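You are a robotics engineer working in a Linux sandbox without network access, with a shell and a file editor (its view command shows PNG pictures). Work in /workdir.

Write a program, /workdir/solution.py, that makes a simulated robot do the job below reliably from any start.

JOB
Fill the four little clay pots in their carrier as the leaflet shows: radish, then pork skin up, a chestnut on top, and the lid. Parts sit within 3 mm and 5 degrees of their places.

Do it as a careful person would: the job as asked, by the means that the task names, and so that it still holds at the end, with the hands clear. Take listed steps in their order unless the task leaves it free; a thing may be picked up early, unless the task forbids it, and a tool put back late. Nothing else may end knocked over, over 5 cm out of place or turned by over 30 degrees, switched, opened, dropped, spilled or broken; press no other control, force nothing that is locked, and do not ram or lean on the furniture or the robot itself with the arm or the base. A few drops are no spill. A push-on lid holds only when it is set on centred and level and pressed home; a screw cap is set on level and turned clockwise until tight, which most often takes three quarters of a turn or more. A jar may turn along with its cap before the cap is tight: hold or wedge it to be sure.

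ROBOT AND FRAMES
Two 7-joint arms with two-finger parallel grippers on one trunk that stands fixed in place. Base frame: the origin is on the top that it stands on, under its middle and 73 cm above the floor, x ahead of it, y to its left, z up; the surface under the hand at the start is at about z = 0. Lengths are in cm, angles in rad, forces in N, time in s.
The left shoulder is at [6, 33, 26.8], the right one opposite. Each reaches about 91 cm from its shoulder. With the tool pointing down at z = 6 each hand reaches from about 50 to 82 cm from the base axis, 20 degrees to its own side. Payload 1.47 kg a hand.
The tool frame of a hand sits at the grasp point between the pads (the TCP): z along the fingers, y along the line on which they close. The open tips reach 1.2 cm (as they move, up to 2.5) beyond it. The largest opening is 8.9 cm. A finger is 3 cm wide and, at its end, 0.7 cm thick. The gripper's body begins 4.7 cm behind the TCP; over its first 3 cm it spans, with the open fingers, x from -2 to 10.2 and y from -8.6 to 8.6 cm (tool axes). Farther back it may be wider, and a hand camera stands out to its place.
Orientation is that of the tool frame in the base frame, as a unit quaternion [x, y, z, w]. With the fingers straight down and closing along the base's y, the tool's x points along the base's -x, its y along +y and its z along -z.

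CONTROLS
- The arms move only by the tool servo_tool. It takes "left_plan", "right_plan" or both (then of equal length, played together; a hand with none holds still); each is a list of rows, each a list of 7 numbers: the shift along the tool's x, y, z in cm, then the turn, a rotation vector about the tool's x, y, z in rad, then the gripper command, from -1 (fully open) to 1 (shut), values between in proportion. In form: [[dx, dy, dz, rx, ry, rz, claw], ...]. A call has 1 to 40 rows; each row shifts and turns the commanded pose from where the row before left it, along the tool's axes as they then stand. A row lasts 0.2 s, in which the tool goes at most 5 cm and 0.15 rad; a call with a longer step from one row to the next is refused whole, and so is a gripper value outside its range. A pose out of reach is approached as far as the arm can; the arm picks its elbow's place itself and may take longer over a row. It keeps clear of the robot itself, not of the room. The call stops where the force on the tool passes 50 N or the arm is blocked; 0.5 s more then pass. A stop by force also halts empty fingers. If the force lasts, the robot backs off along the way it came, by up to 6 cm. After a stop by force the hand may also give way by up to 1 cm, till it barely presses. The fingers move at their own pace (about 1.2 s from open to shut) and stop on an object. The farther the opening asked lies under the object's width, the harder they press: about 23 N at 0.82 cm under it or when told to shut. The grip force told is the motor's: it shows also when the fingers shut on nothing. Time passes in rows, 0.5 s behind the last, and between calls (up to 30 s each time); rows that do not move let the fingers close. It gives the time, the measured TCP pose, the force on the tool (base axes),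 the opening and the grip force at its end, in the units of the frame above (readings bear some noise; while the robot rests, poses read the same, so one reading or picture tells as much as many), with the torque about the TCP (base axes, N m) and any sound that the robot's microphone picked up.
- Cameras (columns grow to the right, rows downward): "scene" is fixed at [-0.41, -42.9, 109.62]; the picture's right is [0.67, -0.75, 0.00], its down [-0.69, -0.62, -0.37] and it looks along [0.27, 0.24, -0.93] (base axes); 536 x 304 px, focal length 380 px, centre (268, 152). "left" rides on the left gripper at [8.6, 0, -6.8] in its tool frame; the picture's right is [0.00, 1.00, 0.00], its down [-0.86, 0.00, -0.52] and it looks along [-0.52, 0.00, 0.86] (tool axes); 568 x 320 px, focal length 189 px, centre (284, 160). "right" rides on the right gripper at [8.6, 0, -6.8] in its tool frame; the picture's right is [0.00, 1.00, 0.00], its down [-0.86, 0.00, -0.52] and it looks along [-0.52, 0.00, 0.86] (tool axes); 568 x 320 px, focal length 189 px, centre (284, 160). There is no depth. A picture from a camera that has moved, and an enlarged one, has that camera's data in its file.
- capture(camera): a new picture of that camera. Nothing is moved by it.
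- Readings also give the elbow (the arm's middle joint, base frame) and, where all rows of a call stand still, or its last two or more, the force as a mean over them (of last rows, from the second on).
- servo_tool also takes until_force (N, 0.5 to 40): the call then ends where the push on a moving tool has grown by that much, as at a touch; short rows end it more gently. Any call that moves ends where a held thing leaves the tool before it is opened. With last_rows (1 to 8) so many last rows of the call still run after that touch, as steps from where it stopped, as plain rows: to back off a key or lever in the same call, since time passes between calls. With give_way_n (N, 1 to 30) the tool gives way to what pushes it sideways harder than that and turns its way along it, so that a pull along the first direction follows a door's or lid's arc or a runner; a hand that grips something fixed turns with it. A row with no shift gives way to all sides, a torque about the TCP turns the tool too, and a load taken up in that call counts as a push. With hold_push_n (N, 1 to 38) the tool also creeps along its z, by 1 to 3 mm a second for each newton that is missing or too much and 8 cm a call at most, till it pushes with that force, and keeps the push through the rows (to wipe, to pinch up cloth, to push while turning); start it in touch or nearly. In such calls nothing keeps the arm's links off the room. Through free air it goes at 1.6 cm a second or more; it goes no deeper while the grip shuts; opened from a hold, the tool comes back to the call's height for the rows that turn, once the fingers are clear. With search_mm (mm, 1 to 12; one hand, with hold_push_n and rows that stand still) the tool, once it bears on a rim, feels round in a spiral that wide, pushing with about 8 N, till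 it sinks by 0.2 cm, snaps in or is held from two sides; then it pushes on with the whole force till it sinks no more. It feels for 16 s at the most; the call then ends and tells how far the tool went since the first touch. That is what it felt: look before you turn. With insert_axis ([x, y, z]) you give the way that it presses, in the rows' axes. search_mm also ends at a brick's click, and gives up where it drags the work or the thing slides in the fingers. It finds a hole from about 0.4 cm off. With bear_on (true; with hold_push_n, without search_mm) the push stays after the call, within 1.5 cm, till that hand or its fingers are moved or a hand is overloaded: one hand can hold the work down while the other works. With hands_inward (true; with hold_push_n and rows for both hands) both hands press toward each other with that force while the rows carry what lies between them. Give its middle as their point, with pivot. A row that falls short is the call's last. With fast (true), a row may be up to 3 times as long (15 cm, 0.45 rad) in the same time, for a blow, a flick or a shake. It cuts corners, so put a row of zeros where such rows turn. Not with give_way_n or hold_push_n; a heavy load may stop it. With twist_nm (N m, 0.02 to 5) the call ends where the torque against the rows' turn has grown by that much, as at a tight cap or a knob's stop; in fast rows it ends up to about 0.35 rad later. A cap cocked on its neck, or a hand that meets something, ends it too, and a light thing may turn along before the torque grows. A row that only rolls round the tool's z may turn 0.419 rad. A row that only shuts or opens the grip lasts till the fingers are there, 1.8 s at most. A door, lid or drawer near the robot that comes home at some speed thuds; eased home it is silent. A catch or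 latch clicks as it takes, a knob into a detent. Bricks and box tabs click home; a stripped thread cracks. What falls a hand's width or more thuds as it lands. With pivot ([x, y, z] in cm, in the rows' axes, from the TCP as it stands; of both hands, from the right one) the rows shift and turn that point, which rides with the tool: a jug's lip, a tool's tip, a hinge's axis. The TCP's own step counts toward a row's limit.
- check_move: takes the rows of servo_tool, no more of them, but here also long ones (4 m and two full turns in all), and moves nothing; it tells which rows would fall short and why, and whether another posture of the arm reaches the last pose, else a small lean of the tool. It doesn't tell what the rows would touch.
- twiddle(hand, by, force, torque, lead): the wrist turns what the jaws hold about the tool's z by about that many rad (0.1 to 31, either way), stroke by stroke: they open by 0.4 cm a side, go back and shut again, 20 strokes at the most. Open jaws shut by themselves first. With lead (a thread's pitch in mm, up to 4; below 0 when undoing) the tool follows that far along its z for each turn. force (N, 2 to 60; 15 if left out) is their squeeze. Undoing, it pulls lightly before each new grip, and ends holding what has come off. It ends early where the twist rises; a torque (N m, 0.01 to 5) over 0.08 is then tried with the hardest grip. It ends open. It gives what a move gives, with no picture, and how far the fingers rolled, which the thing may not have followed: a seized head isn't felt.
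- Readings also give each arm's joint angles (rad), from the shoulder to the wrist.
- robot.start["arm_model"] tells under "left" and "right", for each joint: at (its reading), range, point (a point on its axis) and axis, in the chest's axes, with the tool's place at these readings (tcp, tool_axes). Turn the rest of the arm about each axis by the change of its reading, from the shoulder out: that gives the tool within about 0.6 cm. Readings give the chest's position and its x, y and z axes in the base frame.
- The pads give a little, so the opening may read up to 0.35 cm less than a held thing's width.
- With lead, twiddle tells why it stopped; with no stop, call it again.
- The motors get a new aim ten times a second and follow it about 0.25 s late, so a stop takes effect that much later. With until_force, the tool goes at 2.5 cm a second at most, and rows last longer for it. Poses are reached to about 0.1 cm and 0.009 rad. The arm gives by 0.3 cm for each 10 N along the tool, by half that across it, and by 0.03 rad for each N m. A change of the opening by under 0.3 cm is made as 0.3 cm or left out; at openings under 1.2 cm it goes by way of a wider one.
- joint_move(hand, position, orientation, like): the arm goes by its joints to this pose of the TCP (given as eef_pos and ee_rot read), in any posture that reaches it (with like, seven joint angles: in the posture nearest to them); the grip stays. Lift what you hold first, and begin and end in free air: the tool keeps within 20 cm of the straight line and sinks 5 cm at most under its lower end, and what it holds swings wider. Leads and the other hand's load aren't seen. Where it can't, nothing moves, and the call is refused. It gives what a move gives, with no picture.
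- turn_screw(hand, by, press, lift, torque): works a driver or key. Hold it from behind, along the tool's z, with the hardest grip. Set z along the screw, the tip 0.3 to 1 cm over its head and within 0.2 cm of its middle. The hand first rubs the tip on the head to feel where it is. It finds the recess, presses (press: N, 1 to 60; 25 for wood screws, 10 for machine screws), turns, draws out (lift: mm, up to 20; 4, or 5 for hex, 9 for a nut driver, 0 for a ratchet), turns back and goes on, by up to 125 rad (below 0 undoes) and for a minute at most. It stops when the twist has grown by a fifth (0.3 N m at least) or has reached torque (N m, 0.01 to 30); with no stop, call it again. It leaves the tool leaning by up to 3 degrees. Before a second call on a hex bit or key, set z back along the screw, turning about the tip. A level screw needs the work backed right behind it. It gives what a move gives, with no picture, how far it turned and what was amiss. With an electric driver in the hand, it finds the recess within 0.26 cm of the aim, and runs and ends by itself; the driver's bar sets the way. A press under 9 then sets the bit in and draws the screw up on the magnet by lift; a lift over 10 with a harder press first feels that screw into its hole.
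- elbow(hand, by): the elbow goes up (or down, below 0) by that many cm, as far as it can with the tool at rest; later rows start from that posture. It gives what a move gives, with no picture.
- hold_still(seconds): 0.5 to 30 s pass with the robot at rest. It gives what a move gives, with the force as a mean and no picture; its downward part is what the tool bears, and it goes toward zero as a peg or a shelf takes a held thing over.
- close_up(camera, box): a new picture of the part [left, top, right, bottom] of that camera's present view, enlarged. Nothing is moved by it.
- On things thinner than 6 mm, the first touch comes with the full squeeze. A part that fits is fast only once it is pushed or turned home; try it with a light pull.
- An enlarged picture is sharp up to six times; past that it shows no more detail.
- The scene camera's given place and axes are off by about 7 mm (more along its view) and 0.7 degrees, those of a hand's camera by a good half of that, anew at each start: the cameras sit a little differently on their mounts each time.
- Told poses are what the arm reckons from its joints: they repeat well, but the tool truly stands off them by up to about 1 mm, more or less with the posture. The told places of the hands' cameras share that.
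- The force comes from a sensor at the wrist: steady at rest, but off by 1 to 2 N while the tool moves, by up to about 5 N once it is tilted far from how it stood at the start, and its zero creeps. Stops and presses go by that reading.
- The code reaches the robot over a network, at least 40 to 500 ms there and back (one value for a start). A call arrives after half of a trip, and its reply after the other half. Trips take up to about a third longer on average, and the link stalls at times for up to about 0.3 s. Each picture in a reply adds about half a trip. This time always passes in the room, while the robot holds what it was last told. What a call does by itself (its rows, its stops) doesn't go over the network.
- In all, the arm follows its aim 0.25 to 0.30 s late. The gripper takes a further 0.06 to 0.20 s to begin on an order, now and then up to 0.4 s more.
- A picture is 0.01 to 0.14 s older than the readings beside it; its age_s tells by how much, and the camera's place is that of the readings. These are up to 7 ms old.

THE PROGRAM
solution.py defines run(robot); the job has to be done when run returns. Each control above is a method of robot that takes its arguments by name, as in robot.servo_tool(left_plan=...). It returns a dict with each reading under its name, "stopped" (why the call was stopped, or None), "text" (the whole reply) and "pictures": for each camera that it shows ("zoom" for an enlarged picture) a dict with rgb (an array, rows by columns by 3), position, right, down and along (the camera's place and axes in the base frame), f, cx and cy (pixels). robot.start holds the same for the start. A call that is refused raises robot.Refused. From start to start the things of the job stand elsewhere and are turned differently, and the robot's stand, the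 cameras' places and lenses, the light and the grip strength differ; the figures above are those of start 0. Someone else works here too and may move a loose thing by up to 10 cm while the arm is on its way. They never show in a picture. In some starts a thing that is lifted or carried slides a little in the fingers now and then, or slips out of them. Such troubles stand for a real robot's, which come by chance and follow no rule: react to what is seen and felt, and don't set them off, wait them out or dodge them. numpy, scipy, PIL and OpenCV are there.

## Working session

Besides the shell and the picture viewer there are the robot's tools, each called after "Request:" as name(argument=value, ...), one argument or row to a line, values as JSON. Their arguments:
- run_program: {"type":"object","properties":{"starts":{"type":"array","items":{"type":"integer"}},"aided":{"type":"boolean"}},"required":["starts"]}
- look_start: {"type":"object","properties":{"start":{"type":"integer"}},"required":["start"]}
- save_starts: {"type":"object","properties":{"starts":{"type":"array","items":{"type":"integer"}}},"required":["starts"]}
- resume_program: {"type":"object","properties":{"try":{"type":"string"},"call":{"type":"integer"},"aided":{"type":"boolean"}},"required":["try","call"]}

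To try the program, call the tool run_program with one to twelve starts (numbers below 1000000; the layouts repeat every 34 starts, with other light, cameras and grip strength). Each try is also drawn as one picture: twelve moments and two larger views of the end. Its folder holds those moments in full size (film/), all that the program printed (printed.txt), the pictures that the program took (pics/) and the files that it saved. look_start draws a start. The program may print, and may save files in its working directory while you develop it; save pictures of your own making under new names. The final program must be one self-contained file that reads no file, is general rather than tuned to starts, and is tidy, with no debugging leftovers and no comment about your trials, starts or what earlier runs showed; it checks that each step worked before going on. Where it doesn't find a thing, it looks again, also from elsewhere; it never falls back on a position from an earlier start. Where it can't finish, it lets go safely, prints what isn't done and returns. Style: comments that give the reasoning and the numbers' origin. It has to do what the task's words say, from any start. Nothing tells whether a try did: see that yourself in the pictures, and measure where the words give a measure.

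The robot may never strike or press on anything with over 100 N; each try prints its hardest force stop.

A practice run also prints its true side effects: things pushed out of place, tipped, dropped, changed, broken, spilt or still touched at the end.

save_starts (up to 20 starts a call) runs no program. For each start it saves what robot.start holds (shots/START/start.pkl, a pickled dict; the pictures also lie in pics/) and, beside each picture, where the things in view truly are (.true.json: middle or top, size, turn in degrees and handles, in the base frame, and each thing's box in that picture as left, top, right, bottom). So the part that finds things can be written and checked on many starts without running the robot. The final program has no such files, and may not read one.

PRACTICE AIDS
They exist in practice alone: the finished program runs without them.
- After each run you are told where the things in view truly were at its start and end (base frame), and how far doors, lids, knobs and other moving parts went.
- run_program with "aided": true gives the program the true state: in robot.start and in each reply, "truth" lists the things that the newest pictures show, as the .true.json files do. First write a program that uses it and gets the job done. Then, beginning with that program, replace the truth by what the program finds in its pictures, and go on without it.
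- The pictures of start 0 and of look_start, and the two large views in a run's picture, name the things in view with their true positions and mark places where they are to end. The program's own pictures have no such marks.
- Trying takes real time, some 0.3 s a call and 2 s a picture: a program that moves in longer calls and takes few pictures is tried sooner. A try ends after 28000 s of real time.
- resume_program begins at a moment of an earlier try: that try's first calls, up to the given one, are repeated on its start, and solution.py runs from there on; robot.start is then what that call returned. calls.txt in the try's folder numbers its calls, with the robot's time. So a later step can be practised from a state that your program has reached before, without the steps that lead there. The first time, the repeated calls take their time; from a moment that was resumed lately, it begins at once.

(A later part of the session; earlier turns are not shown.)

```bash
cd /workdir/dev; ls; wc -l src/*.py; cat build.sh; grep -n "skin_side" src/*.py
```

```text
_res.py
_x.py
build.sh
cal0.py
cal1.py
cal2.py
col.py
debug.py
drops.py
drops2.py
e1.py
e10.py
e11.py
e12.py
e13.py
e14.py
e15.py
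e16.py
e17.py
e18.py
e19.py
e2.py
e20.py
e21.py
e22.py
e23.py
e24.py
e25.py
e26.py
e27.py
e28.py
e29.py
e3.py
e30.py
e31.py
e32.py
e33.py
e4.py
e5.py
e6.py
e7.py
e8.py
e9.py
ed.py
exp1.py
exp_a.py
exp_al.py
exp_drag.py
exp_esc.py
exp_go.py
exp_mast.py
exp_mast2.py
exp_mast3.py
exp_nut.py
exp_nut2.py
exp_one.py
exp_post.py
exp_survey.py
feat.py
final_v51.py
final_v53.py
g.py
hov.pkl
img
inpot.pkl
layouts.txt
lib0.py
mkresume.py
mkset.py
mont.py
montage.py
mount0.pkl
mount1.pkl
nut.npy
nut.py
plotlay.py
prof.py
red.pkl
rep.py
shape.py
slides.py
smoke.py
sol.py
sol_old.py
src
src_v22
src_v34
src_v41
src_v48
src_v51
src_v53
st.py
sum.sh
t1.py
t10.py
t11.py
t12.npy
t12.py
t13.py
t14.py
t15.py
t16.py
t17.py
t18.py
t19.py
t2.py
t20.py
t21.py
t22.py
t23.py
t24.py
t25.py
t26.py
t27.pkl
t27.py
t28.py
t29.py
t3.py
t30.py
t31.py
t32.py
t33.py
t34.py
t35.py
t36.py
t37.py
t38.py
t39.py
t4.py
t40.py
t41.py
t42.py
t43.py
t44.py
t45.py
t46.py
t47.py
t48.py
t49.py
t5.py
t50.py
t51.py
t6.py
t7.py
t8.py
t9.py
thaw.py
topple.py
tr.py
tri.py
vis0.py
   254 src/a_shapes.py
   538 src/b_vision.py
   482 src/c_motion.py
  1060 src/d_job.py
  2334 total
#!/bin/bash
# usage: build.sh [final|dev] [extra]
cd /workdir/dev
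cat src/*.py > sol.py
if [ "$1" = final ]; then grep -v '# DBG$' sol.py > ../solution.py; else cat sol.py $2 debug.py > ../solution.py; fi
python3 -c "import ast;ast.parse(open('../solution.py').read())"
src/b_vision.py:342:def skin_side(pork, views):
src/b_vision.py:436:    if kind is PORK and skin_side(thing, views) < 0 or kind is RADISH and thing.T[2, 2] < 0:
src/d_job.py:419:        print("   skin %.2f" % skin_side(thing, views) if kind is PORK else "  ", "match %.2f floor %.2f" % (colour, thing.T[2, 3] - floor))  # DBG
src/d_job.py:423:        if not genuine or kind is PORK and skin_side(thing, views) < 0:
```

```bash
cd /workdir/dev; cat src/a_shapes.py; sed -n 1,300p src/b_vision.py
```

```text
"""Fill four clay pots in their carrier as the leaflet shows.

The order is the leaflet's: the pots into the recesses with their ears in line,
then radish, pork (skin up, square to the carrier), chestnuts and lids.

Only the hand cameras are used.  A wide picture says roughly where things are;
the known shape of a thing is then fitted to its outline in enlarged pictures:
before it is picked up, while it is held, and after it has been set down.
Lengths are in cm, angles in rad, poses are 4 x 4 matrices in the base frame.
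"""
import itertools
from collections import Counter
from contextlib import contextmanager, suppress
from dataclasses import dataclass
from functools import lru_cache

import cv2
import numpy as np
from scipy.ndimage import gaussian_filter1d
from scipy.optimize import least_squares
from scipy.spatial import ConvexHull
from scipy.spatial.transform import Rotation

PI = np.pi


class Setback(Exception):
    """A step did not work out; the scene is looked at afresh and the step tried again."""


class OutOfReach(Setback):
    """This arm has no way to do the step; the other one may."""


class NoRoom(OutOfReach):
    """The fingers cannot get round a part."""


class Mistaken(Setback):
    """What seemed to be a part is not, or does not lie as it seemed to."""


# ---------------------------------------------------------------- geometry

def turn(vector):
    return Rotation.from_rotvec(vector).as_matrix()


def turn_vector(R):
    return Rotation.from_matrix(R).as_rotvec()


def about_z(angle):
    c, s = np.cos(angle), np.sin(angle)
    return np.array([[c, -s, 0], [s, c, 0], [0, 0, 1]])


def pose(place=(0, 0, 0), R=np.eye(3)):
    T = np.eye(4)
    T[:3, :3], T[:3, 3] = R, place
    return T


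def apply(T, points):
    return np.asarray(points) @ T[:3, :3].T + T[:3, 3]


def inverse(T):
    return pose(-T[:3, :3].T @ T[:3, 3], T[:3, :3].T)


def raised(T, height):
    return pose((0, 0, height)) @ T


def wrap(angle, period=2 * PI):
    return (angle + period / 2) % period - period / 2


def yaw_of(T):
    """The turn about the vertical that is left when the tilt is taken out."""
    return np.arctan2(T[1, 0] - T[0, 1], T[0, 0] + T[1, 1])


def tilt_of(T):
    return np.arccos(np.clip(T[2, 2], -1, 1))


def norm(vectors):
    return np.linalg.norm(vectors, axis=-1)


def apart(A, B):
    """Level distance between two poses."""
    return norm(A[:2, 3] - B[:2, 3])


def cheapest_first(entries):
    return [item for _, item in sorted(entries, key=lambda entry: entry[0])]


def grid(*axes):
    return np.stack(np.meshgrid(*axes, indexing="ij"), -1).reshape(-1, len(axes)).astype(float)


def ring(radius, z, count=48):
    a = np.arange(count) * 2 * PI / count
    return np.stack([radius * np.cos(a), radius * np.sin(a), np.full(count, float(z))], 1)


def lathe(*profile):
    return np.vstack([ring(radius, z) for radius, z in profile])


def square(half, corner, z):
    """A level square with rounded corners."""
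    arc = ring(corner, z, 24)[:7] + [half - corner, half - corner, 0]
    return np.vstack([arc @ about_z(k * PI / 2).T for k in range(4)])


def sides(half, along, z):
    """Points on the four sides of a level square."""
    return np.vstack([grid((half,), along, (z,)) @ about_z(k * PI / 2).T for k in range(4)])


# ---------------------------------------------------------------- the things

@dataclass(eq=False)
class Grip:
    """A way to hold a thing."""
    touch: float            # height above its foot at which the pads take it
    depth: float            # how far beyond the TCP that point lies on the pads
    width: float            # the jaws' reading when it is held
    opening: float          # the openings asked: to go round it, to hold it, to let it go
    squeeze: float
    release: float
    yaws: tuple = tuple(range(0, 360, 15))      # of the hand against the thing, in degrees

    def hold(self, yaw, pitch, aside=0.0, deeper=0.0):
        """The hand's pose in the thing's own frame."""
        return pose((0, 0, self.touch), pointing(np.radians(yaw), pitch)) \
            @ pose((aside, 0, deeper - self.depth))


@dataclass(eq=False)
class Kind:
    """A shape, with its origin under its middle, and the ways to hold it.

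    Sizes were measured in enlarged pictures and by the width of the jaws.
    """
    name: str
    colour: str
    solids: list            # convex bodies, the main one first
    marks: list = ()        # edges that show inside the outline
    period: float = 0       # it looks the same after this turn; 0 for a round thing
    seat: float = 0         # height of its foot when in place
    sure: float = 0.64      # its outline mostly scores 0.1 or more above this; look-alikes below
    grips: list = ()        # the first one puts it in place; others serve when it has toppled

    def __post_init__(self):
        self.points = np.vstack(self.solids)
        self.height = self.points[:, 2].max()
        self.radius = norm(self.solids[0][:, :2]).max()
        self.middle = np.array([0, 0, self.solids[0][:, 2].max() / 2])

    def colour_at(self, R):
        """Toppled pork shows more than its skin."""
        return "meat" if self.colour == "skin" and np.min(R[..., 2, 2]) < 0.9 else self.colour


# The recesses lie 10.4 apart, 3.7 in radius and 1 deep, in a board 21.2 square and 2 thick.
RECESSES = grid((5.2, -5.2), (5.2, -5.2), (0,))
CARRIER = Kind("carrier", "bamboo", [square(10.6, 1.2, 2.0)],
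               [ring(3.7, 2.0) + place for place in RECESSES], period=PI / 2)

# The ears span 9.4, more than the jaws open: the pads stay 45 degrees or more away from them.
EAR = np.vstack([grid((3.7, 4.5), (-0.9, 0.9), (4.85, 5.05)),
                 grid((3.7, 4.7), (-0.7, 0.7), (4.85, 5.05)),
                 grid((3.7, 4.5), (-0.7, 0.7), (4.7, 5.2))])
POT = Kind("pot", "clay",
           [lathe((3.0, 0), (3.37, 0.8), (3.8, 2.2), (3.98, 6.09), (3.89, 6.2)),
            EAR, EAR * (-1, 1, 1)],
           [ring(3.52, 6.15)], period=PI, seat=1.0,
           grips=[Grip(5.6, 0, 7.87, 8.9, 0, 8.9, (0, 180, 20, 200, -20, 160, 40, 220, -40, 140)),
                  Grip(2.8, 0.9, 7.7, 8.9, 0, 8.9)])

# Food is held 0.2 under its width, which the motor tells as 4 to 7 N.
RADISH = Kind("radish", "white", [lathe((1.95, 0), (2.1, 0.15), (2.1, 1.35), (1.95, 1.5))],
              seat=1.6, sure=0.67, grips=[Grip(1.15, 2.0, 4.19, 5.4, 4.0, 4.6)])

PORK = Kind("pork", "skin",
            [np.vstack([square(1.28, 0.25, 0), square(1.66, 0.52, 0.5),
                        square(1.66, 0.59, 2.35), square(1.33, 0.4, 2.59)])],
            period=PI / 2, seat=3.1, sure=0.63,
            grips=[Grip(1.5, 1.9, 3.3, 4.4, 3.12, 3.8, (0, 90, 180, 270))])

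# The hull of a chestnut lying on its flat side with its tip along x, in tenths of a mm.
# Its width has a minimum at each grip listed, so the jaws do not turn it as they close.
CHESTNUT = Kind("chestnut", "gold", [np.array([
    [23, 57, 0], [-68, 50, 3], [30, -59, 6], [-47, -80, 8], [-18, 139, 22], [14, 131, 22],
    [-70, 124, 28], [91, -57, 30], [-122, -60, 30], [-153, 8, 34], [-125, 89, 35], [103, 62, 42],
    [133, -15, 54], [-82, -117, 56], [-12, -133, 58], [127, -41, 61], [135, 26, 64],
    [22, 139, 65], [-159, 30, 74], [-130, -97, 87], [117, 54, 92], [-48, -141, 94],
    [-152, -40, 101], [-91, -126, 104], [110, -72, 108], [44, 128, 110], [92, -88, 119],
    [23, -131, 120], [119, -35, 123], [-114, 101, 125], [-135, 54, 134], [-4, 135, 135],
    [-43, -132, 146], [-98, 104, 147], [-38, 121, 161], [93, -3, 167], [-81, -98, 168],
    [-118, 0, 173], [66, -50, 173], [59, 43, 178], [-51, -90, 180], [-97, 14, 192],
    [-58, 65, 194], [-34, -20, 204]]) / 100],
    period=2 * PI, seat=5.7, sure=0.72,
    grips=[Grip(0.9, 1.9, 2.7, 3.6, 2.75, 3.3, (-45, 135, 18.5, 198.5, -81, 99))])

# The lid's plug, 0.6 tall, has about 1 mm of play in the pot's bore.  It is held by its knob,
# or across its rim when the knob is underneath.
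LID = Kind("lid", "clay",
           [lathe((3.4, 0), (4.0, 0.62), (4.02, 0.9), (3.0, 1.45), (1.0, 2.0)),
            lathe((0.6, 2.5), (0.95, 2.9), (0.95, 3.45), (0.7, 3.7))],
           seat=6.6, sure=0.63,
           grips=[Grip(3.2, 1.6, 1.88, 3.6, 0, 3.2), Grip(0.8, 0.9, 7.95, 8.9, 0, 8.9)])

STEPS = [POT, RADISH, PORK, CHESTNUT, LID]
FOOD = [RADISH, PORK, CHESTNUT]
TRAY, RIM = 0.48, 1.0       # the heights of the food trays' floors and rims


@dataclass(eq=False)
class Thing:
    kind: Kind
    T: np.ndarray
    score: float = 0        # how well it matched the pictures, 0 to 1
    extent: int = 0         # how many points of its outline were in sight

    @property
    def middle(self):
        return apply(self.T, self.kind.middle)

    def turn_to(self, T):
        """The least turn about the vertical after which it looks as it would at that pose."""
        period = self.kind.period
        return wrap(yaw_of(T) - yaw_of(self.T), period) if period else 0.0


def hand_bodies(width):
    """The hand as convex bodies in the tool frame: pads, their backs, links, housing, camera."""
    tip = np.interp(width, (0, 3, 4.2, 5.8, 8, 8.9), (2.45, 2.5, 2.39, 2.2, 1.58, 1.25))
    y = width / 2
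    finger = [grid((-1.55, 1.55), (y, y + 0.7), (tip - 4.1, tip)),
              grid((-0.9, 0.9), (y, y + 1.35), (tip - 4.1, tip - 0.85)),
              np.vstack([grid((-1.55, 1.55), (y, y + 1.6), (tip - 4.0,)),
                         grid((-1.55, 1.55), (2.5, min(y + 5, 8.6)), (tip - 7.4, -8))])]
    return finger + [body * (1, -1, 1) for body in finger] + [
        grid((-2.2, 3.9), (-5.3, 5.3), (-15, -4.7)),
        grid((3.9, 11.3), (-2.2, 2.2), (-11, -6.3)),
        grid((-5.9, -2.2), (-3, 3), (-13, -8)),
        grid((-5, 5), (-5, 5), (-32, -15))]


# ---------------------------------------------------------------- pictures

def ramp(values, zero, one):
    return np.clip((values - zero) / (one - zero), 0, 1)


def sample(image, pixels):
    """Interpolated values of an image at an array of (column, row) pairs."""
    flat = pixels.reshape(-1, 2).astype(np.float32)
    padded = np.resize(flat, (len(flat) // 1024 + 1, 1024, 2))   # remap takes small sides only
    values = cv2.remap(image, padded, None, cv2.INTER_LINEAR, borderMode=cv2.BORDER_REPLICATE)
    tail = image.shape[2:]
    return values.reshape((-1,) + tail)[:len(flat)].reshape(pixels.shape[:-1] + tail)


def tones(rgb):
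    """Redness, blueness and lightness as log ratios: a colour cast only shifts them."""
    r, g, b = np.moveaxis(np.log(rgb.astype(np.float32) + 6), -1, 0)
    return np.stack([r + b - 2 * g, b - r, g], -1)


class View:
    """A picture with its camera.  `mount` corrects the camera's told place and axes."""

    def __init__(self, picture, mount, wood, hand=()):
        rgb = np.asarray(picture["rgb"])
        self.size = np.array(rgb.shape[1::-1])
        self.focal = picture["f"]
        self.centre = np.array([picture["cx"], picture["cy"]]) - 0.5
        axes = np.stack([picture["right"], picture["down"], picture["along"]], 1)
        self.told = pose(picture["position"], Rotation.from_matrix(axes).as_matrix())
        self.set_mount(mount)
        self.roots = np.sqrt(rgb.astype(np.float32))     # evens out the grain of light and dark
        self.tones = cv2.GaussianBlur(tones(rgb), (0, 0), 0.8) - np.float32(wood)
        self.colours = self.classify()
        self.free = np.ones(rgb.shape[:2], np.float32)   # 0 where the hand hides the scene
        for body in hand:
            self.paint(self.free, body, 0.1)

    def classify(self):
        """Likelihood maps.  Against the wood of the top, (red, blue, light) are about:
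        clay (0.4, 0, -0.6), skin (0.55, -0.1, -0.7), radish (0, 0.33, 0.45),
        chestnut (-0.1, -0.35, 0), bamboo (-0.11, 0, 0.1), tray (0.05, 0.9, -0.3);
        the pork's fat and lean are (0, -0.1 to -0.5, -0.3 to -1.4)."""
        red, blue, light = np.moveaxis(self.tones, -1, 0)
        pale = ramp(blue, 0.1, 0.22) * ramp(blue, 0.7, 0.55) * ramp(red, 0.28, 0.16)
        skin = ramp(red, 0.08, 0.25) * ramp(blue, 0.7, 0.5)
        meat = np.maximum(skin, ramp(blue, 0.02, -0.13) * ramp(light, 0, -0.25))
        return {"clay": ramp(red, 0.14, 0.28),
                "skin": skin,
                "meat": cv2.morphologyEx(meat, cv2.MORPH_CLOSE, np.ones((5, 5))),   # over its gloss
                "white": pale * ramp(light, -0.6, -0.1),
                "gold": ramp(red, 0.22, 0.08) * ramp(blue, 0.2, -0.15),
                "bamboo": ramp(red, 0.0, -0.12) * ramp(blue, 0.25, 0.1),
                "tray": ramp(blue, 0.5, 0.7)}

    def set_mount(self, mount):
        self.camera = self.told @ pose(mount[:3], turn(mount[3:]))

    def local(self, points):
        return (points - self.camera[:3, 3]) @ self.camera[:3, :3]

    def project(self, points):
        q = self.local(points)
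        return self.centre + self.focal * q[..., :2] / np.maximum(q[..., 2:], 0.05)

    def scale(self, points):
        """Pixels to the cm at these points."""
        return self.focal / np.maximum(self.local(points)[..., 2], 0.05)

    def sees(self, pixels, free=None):
        inside = ((pixels > 2) & (pixels < self.size - 3)).all(-1)
        return inside & (sample(self.free if free is None else free, pixels) > 0.9)

    def paint(self, mask, body, margin=0.0):
        """Clears the mask where a convex body shows."""
        body = body[self.local(body)[:, 2] > 0.5]
        if len(body) >= 3:
            hull = cv2.convexHull(np.clip(self.project(body), -2e4, 2e4).astype(np.int32))
            cv2.fillConvexPoly(mask, hull, 0)
            edge = min(margin * self.scale(body.mean(0)), 20)
            cv2.polylines(mask, [hull], True, 0, int(2 * edge) + 2)

    def free_of(self, others, thing):
        """The mask of where a thing is hidden neither by the hand nor by nearer things."""
        mask, eye = self.free.copy(), self.camera[:3, 3]
        for other in others:
            holds_it = other.kind is POT and norm((other.middle - thing.middle)[:2]) < 2.5
            if other is thing or other.kind is CARRIER:
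                continue
            if holds_it and thing.kind is not LID:
                bore = np.ones_like(mask)
                self.paint(bore, apply(other.T, np.vstack([ring(3.5, 6.2), ring(3.5, 7.5)])))
                mask *= 1 - bore
            elif thing.kind is POT and norm((other.middle - thing.middle)[:2]) < 2.5 \
                    and other.kind is not LID:
                continue
            elif thing.kind is CARRIER or norm(other.middle - eye) < norm(thing.middle - eye):
                for solid in other.kind.solids:
                    self.paint(mask, apply(other.T, solid), 0.1)
        return mask


# ---------------------------------------------------------------- rough matching

COMPASS = ring(1, 0, 12)[:, :2]
# Shadows change the lightness far more than the hue, so lightness counts for little.
TONE_WEIGHTS = np.float32([1.0, 0.8, 0.3])


def match(kind, R, places, view, free=None):
    """For each place: how well the shape, turned by R (one for all, or one each), fits a patch
    of its own colour with a rim of another (0 to 1), and which share of its outline is in sight."""
    body = kind.solids[0]
    body = body[::4] if len(body) > 60 else body
    pixels = view.project(places[:, None] + body @ np.swapaxes(R, -1, -2))
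    corners = np.take_along_axis(pixels, (pixels @ COMPASS.T).argmax(1)[..., None], 1)
    rim = np.concatenate([corners, (corners + np.roll(corners, 1, 1)) / 2], 1)
    middle = rim.mean(1, keepdims=True)
    out = rim - middle
    gap = np.maximum(1.6, 0.3 * view.scale(places))[:, None, None]
    step = gap * out / (norm(out)[..., None] + 1e-6)
    inner, outer = rim - step, rim + step
    seen = view.sees(inner, free) & view.sees(outer, free)
    colour = view.colours[kind.colour_at(R)]
    change = norm((sample(view.tones, inner) - sample(view.tones, outer)) * TONE_WEIGHTS)
    own = (sample(colour, inner) + sample(colour, middle + 0.45 * out)) / 2
    value = own * (1 - np.exp(-(change / 0.22) ** 2))
    return (value * seen).sum(1) / np.maximum(seen.sum(1), 1), seen.mean(1)


def match_views(kind, R, places, views, masks=None):
    """`match` over several views, each weighted by how much of the thing it shows."""
    total, weight = np.zeros(len(places)), np.zeros(len(places))
    for view, free in zip(views, masks or [None] * len(views)):
        value, seen = match(kind, R, places, view, free)
        share = seen * (seen > 0.3)
        total, weight = total + value * share, weight + share
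    return total / np.maximum(weight, 0.6), weight


def best_placing(views, probes, candidates):
    """The (x, y, yaw) at which probe points show what they should.
    A probe is (points, function from a view to an image, weight)."""
    c, s = np.cos(candidates[:, 2:]), np.sin(candidates[:, 2:])
    total = np.zeros(len(candidates))
    for points, image_of, weight in probes:
        x, y, z = points.T
        world = np.stack([candidates[:, :1] + c * x - s * y, candidates[:, 1:2] + s * x + c * y,
                          z + 0 * c], -1).astype(np.float32)
        values, count = 0, 0
        for view in views:
            pixels = view.project(world)
            seen = view.sees(pixels)
            values = values + (sample(image_of(view), pixels) * seen).sum(1)
            count = count + seen.sum(1)
        # What is out of sight counts against a candidate.
        enough = np.maximum(count, 0.7 * len(points))
        total += weight * (values + (weight < 0) * (enough - count)) / enough
    return candidates[total.argmax()], total.max()


# ---------------------------------------------------------------- fine fitting

def outline(kind, T, view, free, spacing=0.35):
    """Points of the shape (own frame) on its visible edges, and their outward pixel normals."""
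    bodies = list(kind.solids) + list(kind.marks)
    shown = [view.project(apply(T, body)).astype(np.float32) for body in bodies]
    hulls = [cv2.convexHull(pixels, returnPoints=False)[:, 0] for pixels in shown]
    scale = view.scale(apply(T, kind.middle))
    found = []
    for i, (body, pixels, a) in enumerate(zip(bodies, shown, hulls)):
        b = np.roll(a, -1)
        sides = pixels[b] - pixels[a]
        ends = np.r_[0, np.cumsum(norm(sides))]
        count = int(np.clip(ends[-1] / scale / spacing, 54, 96))
        at = (np.arange(count) + 0.5) * ends[-1] / count
        k = np.clip(np.searchsorted(ends, at) - 1, 0, len(a) - 1)
        share = ((at - ends[k]) / np.maximum(norm(sides[k]), 1e-6))[:, None]
        spots = pixels[a[k]] + share * sides[k]
        normals = sides[k][:, ::-1] * (1, -1) / np.maximum(norm(sides[k]), 1e-6)[:, None]
        normals *= np.sign(np.sum(normals * (spots - spots.mean(0))))
        keep = view.sees(spots, free)
        for j in range(len(kind.solids)):
            if i != j and i < len(kind.solids) and not (kind is LID and i == 1):
                other = shown[j][hulls[j]]
                keep &= [cv2.pointPolygonTest(other, (float(u), float(v)), True) < -0.05 * scale
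                         for u, v in spots]
        points = body[a[k]] + share * (body[b[k]] - body[a[k]])
        found.append((points[keep], normals[keep], np.full(keep.sum(), i)))
    return [np.concatenate(column) for column in zip(*found)]


def find_edges(view, colour, pixels, normals, reach):
    """Along each normal, the offset in pixels of the likeliest edge, and whether there is one."""
    steps = np.arange(-np.ceil(reach) - 4, np.ceil(reach) + 4.1, 1.0 if reach > 8 else 0.5)
    pitch = steps[1] - steps[0]
    lines = pixels[:, None] + steps[:, None] * normals[:, None]
    across = normals[:, None, ::-1] * (1, -1)
    profile = np.mean([sample(view.roots, lines + k * across) for k in (-2, -1, 0, 1, 2)], 0)
    slope = norm(gaussian_filter1d(profile, 1 / pitch, axis=1, order=1, mode="nearest")) / pitch
    # An edge with the thing's colour inside and another outside beats a shadow's edge.
    own = view.colours[colour]
    shift = 3 * normals[:, None]
    value = np.sqrt(slope) * (0.6 + sample(own, lines - shift) * (1 - sample(own, lines + shift)))
    peak = (slope >= np.roll(slope, 1, 1)) & (slope >= np.roll(slope, -1, 1)) & (slope > 0.08)
    value *= peak * (abs(steps) <= reach) * (1 - 0.3 * (steps / reach) ** 2)
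    k = np.clip(value.argmax(1), 1, len(steps) - 2)
    rows = np.arange(len(k))
    a, b, c = slope[rows, k - 1], slope[rows, k], slope[rows, k + 1]
    between = np.clip(0.5 * (a - c) / np.minimum(a - 2 * b + c, -1e-9), -0.5, 0.5)
    return steps[k] + pitch * between, value[rows, k] > 0


def fit(thing, views, masks, freedom, reaches=(0.5, 0.3, 0.2, 0.12, 0.1), axes=np.eye(3)):
    """Moves a shape till its outline lies on the pictures' edges.

    `freedom` holds the expected errors of the first guess: three shifts and three turns
    along `axes`.  The score is the share of the outline that ends within 0.6 mm of an edge.
    """
    kind, centre = thing.kind, thing.middle

    def moved(x):
        R = turn(axes @ x[3:])
        return pose(centre - R @ centre + axes @ x[:3], R) @ thing.T

    x, freedom = np.zeros(6), np.asarray(freedom, float)
    for reach in reaches:
        T = moved(x)
        nudged = [moved(x + 1e-3 * e) for e in np.eye(6)]
        slopes, gaps, tolerances, total = [], [], [], 0
        for view, free in zip(views, masks):
            points, normals, _ = outline(kind, T, view, free)
            if len(points) == 0:
                continue
            scale, pixels = view.scale(apply(T, kind.middle)), view.project(apply(T, points))
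            offsets, ok = find_edges(view, kind.colour, pixels, normals, max(reach * scale, 2))
            slope = [np.sum((view.project(apply(N, points)) - pixels) * normals, 1) for N in nudged]
            slopes.append(np.stack(slope, 1)[ok] / scale / 1e-3)
            gaps.append(offsets[ok] / scale)
            tolerances.append(np.full(ok.sum(), max(0.06, 0.8 / scale)))
            total += len(points)
        if total < 12:
            return Thing(kind, T, 0.0)
        J, gap, step = np.vstack(slopes), np.concatenate(gaps), np.zeros(6)
        for width in (reach, reach / 2, reach / 4, reach / 4):
            # Neighbouring edge points err together, so each counts as good to 0.1 only.
            weight = 1 / (1 + ((gap - J @ step) / width) ** 2) / 0.1 ** 2
            step = np.linalg.solve((J.T * weight) @ J + np.diag(freedom ** -2),
                                   (J.T * weight) @ gap - x / freedom ** 2)
        x = x + step
        miss = (gap - J @ step) / np.concatenate(tolerances)
    extent = max(total, 30)
    return Thing(kind, moved(x), np.exp(-miss ** 2).sum() / extent, extent)


IN_PLACE = (0.1, 0.1, 0.05, 0.004, 0.004, 0.01)
ON_A_SURFACE = (1, 1, 0.15, 0.004, 0.004, 0.3)
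IN_A_POT = (1, 1, 1.5, 0.004, 0.004, 0.3)
ANY_WAY = (1, 1, 1, 0.1, 0.1, 0.3)


def spun(thing, angle):
    """The same thing turned about its own upright axis."""
    return Thing(thing.kind, thing.T @ pose(R=about_z(angle)))


def refit(guess, views, masks, freedom, wide=False):
    """The best fit from first guesses round a pose: gloss can fool the search by colour.
    A wide search covers all the room that there is in a pot, at every yaw."""
    period = guess.kind.period
    shifts = np.vstack([np.zeros(3), ring(0.5, 0, 6)] + [ring(1.1, 0, 12)] * wide)
    turns = np.arange(0, period, PI / 12) if wide else (0, 0.2, -0.2)
    starts = [spun(Thing(guess.kind, pose(shift) @ guess.T), angle)
              for shift in shifts for angle in (turns if period else (0,))]
    fits = [fit(start, views, masks, freedom, (0.3, 0.2, 0.12)) for start in starts]
    return fit(max(fits, key=lambda t: t.score), views, masks, freedom, (0.12, 0.1))


def refit_chestnut(guess, view, free):
    """A chestnut in its pot, seen from above.  One picture tells the distance badly, so the fit
    is moved along the line of sight to the known height."""
    thing = refit(guess, [view], [free], IN_A_POT, wide=True)
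    sight = apply(thing.T, (0, 0, CHESTNUT.height)) - view.camera[:3, 3]
    thing.T[:3, 3] += sight * (CHESTNUT.seat - thing.T[2, 3]) / sight[2]
    return thing


# For radish and pork: a mix of red, green and blue that falls off across the outline of the top,
# to 0.6 or less, and rims just inside and outside that outline.
TOPS = {RADISH: ((-0.5, 1, 0), [ring(radius, 1.5) for radius in (1.89, 2.14)]),
        PORK: ((1, -1, 0), [sides(half, np.linspace(-1.1, 1.1, 12), 2.3) for half in (1.6, 1.76)])}


def refit_top(guess, view):
    """Radish or pork anywhere in its pot, seen from above.  Gloss, and the grain of the dark round
    it, can make stronger edges than its own; but only its own fall off outward all the way round.
    The score is the share of the outline that does: about 0.9 or more, and under 0.5 without it."""
```

```bash
cd /workdir/dev; sed -n 300,538p src/b_vision.py
```

```text
    The score is the share of the outline that does: about 0.9 or more, and under 0.5 without it."""
    kind = guess.kind
    mix, rims = TOPS[kind]
    image = cv2.GaussianBlur(view.roots @ np.float32(mix), (0, 0), 1.2)
    rims = [rim + (0, 0, kind.seat) for rim in rims]
    probes = [(rim, lambda _: image, weight) for rim, weight in zip(rims, (1, -1))]
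    best, steps = np.r_[guess.T[:2, 3], yaw_of(guess.T)], np.linspace(-1, 1, 25)
    for reach, swing in ((1.7, kind.period / 2), (0.18, kind.period / 20)):
        near = best + grid(reach * steps, reach * steps, np.unique(swing * steps))
        best, _ = best_placing([view], probes, near)
    T = pose((*best[:2], 0), about_z(best[2]))
    inner, outer = (sample(image, view.project(apply(T, rim))) for rim in rims)
    return Thing(kind, raised(T, kind.seat), np.mean(outer < 0.7 * inner))


def with_ears(pot, views):
    """The pot turned so that there is clay where its ears are, and none just beside them."""
    def clay(T, sideways):
        points = apply(T, grid((-4.45, 4.45), sideways, (4.95,)))
        return sum(np.mean(sample(view.colours["clay"], view.project(points))
                           * view.sees(view.project(points))) for view in views)

    return max((spun(pot, angle) for angle in np.arange(0, PI, 0.03)),
               key=lambda t: clay(t.T, (-0.6, 0, 0.6)) - clay(t.T, (-1.3, 1.3)))


def refit_pot(old, views, masks):
    """A pot in its recess, which may have been turned.  One fit finds ears up to 0.1 rad away."""
    freedom = (1, 1, 0.1, 0.004, 0.004, 0.1)
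    pot = fit(old, views, masks, freedom)
    rivals = [fit(spun(pot, angle), views, masks, freedom, (0.3, 0.2, 0.12, 0.1))
              for angle in np.arange(1, 26) * PI / 26]
    rival = max(rivals, key=lambda t: t.score * t.extent)
    return rival if rival.score > pot.score + 0.04 else pot


def tipped(thing, vector):
    """The same thing turned about its middle, by a turn given in its own axes."""
    R, middle = turn(vector), thing.kind.middle
    return Thing(thing.kind, thing.T @ pose(middle - R @ middle, R), thing.score, thing.extent)


def skin_side(pork, views):
    """Above 0 if the model has the skin on the true side.  Pork has nearly the same outline
    either way up, but on its sides a pale band of fat lies 0.6 to 1.1 under the skin."""
    bands = grid((1.68,), (-0.8, -0.4, 0, 0.4, 0.8), (1.65, 1.85, 2.05, 1.0, 0.8, 0.6))
    total = 0
    for view, side in itertools.product(views, range(4)):
        T = spun(pork, side * PI / 2).T
        sight = view.camera[:3, 3] - pork.middle
        facing = max(T[:3, 0] @ sight / norm(sight) - 0.25, 0)
        pixels = view.project(apply(T, bands))
        pale = (sample(view.tones, pixels) @ (-1, 0, 1)).reshape(5, 2, 3).mean((0, 2))
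        total += facing * view.sees(pixels).all() * (pale[0] - pale[1])
    return total


def looks_red(thing, pot, view):
    """Whether a thing's top, where it does not glint, is as red as its pot's rim in the same
    light.  The pork's skin falls short of that by 0.17 at most, a chestnut by 0.46 or more."""
    top = lathe(*[(radius, thing.kind.height) for radius in (0.4, 0.7, 1.0)])
    own, clay = (sample(view.tones, view.project(points))[:, 0]
                 for points in (apply(thing.T, top), apply(pot.T, ring(3.73, POT.height))))
    return np.percentile(own, 70) > np.median(clay) - 0.3


def locate(guess, views, masks, spread=2.0):
    """The pose of a thing that lies within `spread` of a guess, at any yaw."""
    kind = guess.kind
    steps = np.linspace(-spread, spread, 17)
    places = guess.T[:3, 3] + grid(steps, steps, (0,))
    turns = np.arange(0, kind.period, PI / 12) if kind.period else [0]
    tried = [spun(guess, a).T[:3, :3] for a in (turns if kind is PORK else [0])]
    values = np.array([match_views(kind, R, places, views, masks)[0] for R in tried])
    i, j = np.unravel_index(values.argmax(), values.shape)
    if values[i, j] < 0.15:
        return Thing(kind, guess.T, 0.0)
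    thing = fit(Thing(kind, pose(places[j], tried[i])), views, masks, ON_A_SURFACE)
    if kind is POT:
        thing = fit(with_ears(thing, views), views, masks, ON_A_SURFACE, (0.35, 0.25))
    if kind is CHESTNUT:
        thing = max((fit(spun(thing, a), views, masks, ON_A_SURFACE, (0.3, 0.15))
                     for a in turns), key=lambda t: t.score * t.extent)
    return fit(thing, views, masks, ON_A_SURFACE, (0.2, 0.12, 0.1))


def candidates(kind, centre, spread, views, masks, terrain):
    """Rough poses of a thing that rests on the terrain, in any attitude, within `spread` of
    a point.  Random poses are tried; the best ones are kept and shaken, less each round."""
    random, count = np.random.default_rng(0), 6000
    shell = kind.points[::3] - kind.middle
    poses = np.tile(np.eye(4), (count, 1, 1))       # these have their origin at the thing's middle
    poses[:, :3, :3] = Rotation.from_quat(random.normal(size=(count, 4))).as_matrix()
    poses[:, :2, 3] = centre[:2] + random.uniform(-spread, spread, (count, 2))
    poses[:, 2, 3] = terrain.overlap(poses, 0.8 * shell, 0) + random.uniform(0, 1.5, count)
    for shake in (0.9, 0.6, 0.4, 0.3, 0.2, 0.15, 0):
        R = poses[:, :3, :3]
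        values, weight = match_views(kind, R, poses[:, :3, 3] - R @ kind.middle, views, masks)
        sunk = np.maximum(terrain.overlap(poses, 0.5 * shell, 0), 0)
        afloat = np.maximum(-terrain.overlap(poses, shell, 0.6, RIM) - 0.4, 0)
        values = values * np.minimum(weight / 2, 1) - 0.3 * (sunk + afloat)
        # Keeping the best of each small cell keeps rival places and attitudes alive.
        order = np.argsort(-values)
        cells = np.round(np.c_[poses[order, :3, 3] / 1.5, R[order, :, 2] * 2.5])
        best = poses[order[np.sort(np.unique(cells, axis=0, return_index=True)[1])[:120]]]
        poses = np.repeat(best, 20, 0)
        noise = shake * random.normal(size=(len(poses), 6))
        noise[::20] = 0
        poses[:, :3, 3] += noise[:, :3]
        poses[:, :3, :3] = turn(0.6 * noise[:, 3:]) @ poses[:, :3, :3]
    found = []
    for T in best:
        if sum(norm(t.middle - T[:3, 3]) < kind.radius for t in found) < 7:
            found.append(Thing(kind, T @ pose(-kind.middle)))
    return found[:18]


def locate_toppled(guesses, views, others):
    """The best fit from rough poses, each also taken the other way up."""
    kind, loosely = guesses[0].kind, (1, 1, 1, 0.4, 0.4, 0.4)

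    def refined(things, reaches, keep):
        fits = [fit(t, views, [view.free_of(others, t) for view in views], loosely, reaches)
                for t in things]
        # A pose that is mostly hidden is easily matched by chance.
        fits.sort(key=lambda t: t.score * min(t.extent, 40 * len(views)), reverse=True)
        return fits[:keep]

    best = refined(guesses + [tipped(t, (PI, 0, 0)) for t in guesses], (0.5, 0.3, 0.2), 4)
    if kind is POT:
        best = [spun(t, a) for t in best[:2] for a in np.arange(0, PI, PI / 10)]
    elif kind is PORK:
        best += [tipped(t, v) for t in best for v in ring(PI / 2, 0, 4)]
    elif kind is CHESTNUT:      # nearly a ball: only a close fit tells how it lies
        best += [tipped(best[0], v) for v in Rotation.create_group("I").as_rotvec()]
    thing = refined(refined(best, (0.35, 0.25, 0.15), 4), (0.15, 0.12, 0.1), 1)[0]
    if kind is PORK and skin_side(thing, views) < 0 or kind is RADISH and thing.T[2, 2] < 0:
        thing = refined([tipped(thing, (PI, 0, 0))], (0.15, 0.12, 0.1), 1)[0]
    return thing


def fit_mount(views, carrier):
    """The camera's error on its mount, from pictures of the empty carrier taken all round.
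    Gives the mount, the carrier's pose and the share of hole edges that agree with both."""
    def unpack(x):
        for view in views:
            view.set_mount(x[:6])
        return pose((x[6], x[7], 0), about_z(x[8]))

    x = np.r_[np.zeros(6), carrier.T[:2, 3], yaw_of(carrier.T)]
    # The mount is said to be off by about 4 mm and 0.4 degrees.
    prior = np.array([0.5, 0.5, 0.5, 0.008, 0.008, 0.008])
    starts = []
    for view in views:      # each picture finds the holes by itself, wherever the mount puts them
        view.set_mount(x[:6])
        near = grid(*[np.arange(-2, 2.1, 0.2) + at for at in x[6:8]], x[8] + np.arange(-3, 4) / 50)
        (cx, cy, yaw), _ = best_placing([view], carrier_probes([False] * 4), near)
        rough = Thing(CARRIER, pose((cx, cy, 0), about_z(yaw)))
        starts.append(fit(rough, [view], [view.free], (1, 1, 1, 0.01, 0.01, 0.1)).T)
    for reach in (0.15, 0.1, 0.1):
        marks = []
        for view, T in zip(views, starts):
            points, normals, part = outline(CARRIER, T, view, view.free)
            pixels = view.project(apply(T, points))
            scale = view.scale(T[:3, 3])
            offsets, ok = find_edges(view, "bamboo", pixels, normals, max(reach * scale, 2))
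            ok &= part > 0
            edges = pixels + offsets[:, None] * normals
            marks.append((points[ok], normals[ok], edges[ok], scale))

        def misses(x):
            T = unpack(x)
            return np.concatenate(
                [np.sum((view.project(apply(T, points)) - found) * normals, 1) / scale
                 for view, (points, normals, found, scale) in zip(views, marks)]
                + [0.03 * x[:6] / prior])

        x = least_squares(misses, x, loss="soft_l1", f_scale=0.03).x
        starts = [unpack(x)] * len(views)
    return x[:6], starts[0], np.mean(abs(misses(x)) < 0.06)


def carrier_probes(filled):
    """Bamboo inside its edge and none outside; a dark rim in each empty recess, else a pot."""
    def colour(name):
        return lambda view: view.colours[name]

    def light(view):
        return np.clip(view.tones[..., 2], -0.7, 0.6) + 0.7

    def rings(radius, z, wanted):
        return [ring(radius, z, 8) + place for place, f in zip(RECESSES, filled) if f == wanted]

    probes = [(sides(half, np.linspace(-8, 8, 5), 2), colour("bamboo"), weight)
              for half, weight in ((9.9, 1), (11.4, -1))]
    if any(filled):
        probes.append((np.vstack(rings(3.6, 7.2, True)), colour("clay"), 0.5 * sum(filled)))
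    if not all(filled):
        weight = 0.5 * (4 - sum(filled))
        probes += [(np.vstack(rings(4.1, 2, False)), light, weight),
                   (np.vstack(rings(3.3, 2, False)), light, -weight)]
    return probes


# The leaflet stands behind the trays: 41.5 wide, leaning back by 30 degrees, 26.4 high.
LEAFLET_HALF, LEAFLET_TOP, LEAFLET_RUN = 20.75, 26.4, 0.565


def on_leaflet(ys, zs):
    """Points of its face, from the middle of its foot."""
    points = grid((0,), ys, zs)
    points[:, 0] = LEAFLET_RUN * points[:, 2]
    return points


def leaflet_probes():
    """White paper along its foot; none before it, beside it or in its three darkest drawings."""
    def paper(view):
        return view.colours["white"]

    across = np.linspace(-19, 19, 20)
    beside = [side * (LEAFLET_HALF + gap) for side in (1, -1) for gap in (1.5, 3, 4.5)]
    drawings = [on_leaflet((-17, -15, -13), (4, 6, 8)), on_leaflet((-6.5, -5, -3.5), (5.5, 7.5)),
                on_leaflet((13.5, 15, 16.5), (16, 18))]
    return [(on_leaflet(across, (0.6, 1.0)), paper, 1),
            (on_leaflet(across, range(2, 24, 3)), paper, 2),
            (grid((-0.9, -1.6), across, (0,)), paper, -1),
            (on_leaflet(beside, (1, 2.5)), paper, -1),
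            (np.vstack(drawings), paper, -1)]


def wood_tones(view):
    """The colour of the bare top, which fills most of the space before the robot."""
    pixels = view.project(grid(np.arange(14, 46), np.arange(-50, 50), (0,)))
    values = sample(view.tones, pixels[view.sees(pixels)])
    wood = np.median(values, 0)
    for _ in range(3):
        wood = np.median(values[norm((values - wood) * TONE_WEIGHTS) < 0.25], 0)
    return wood
```

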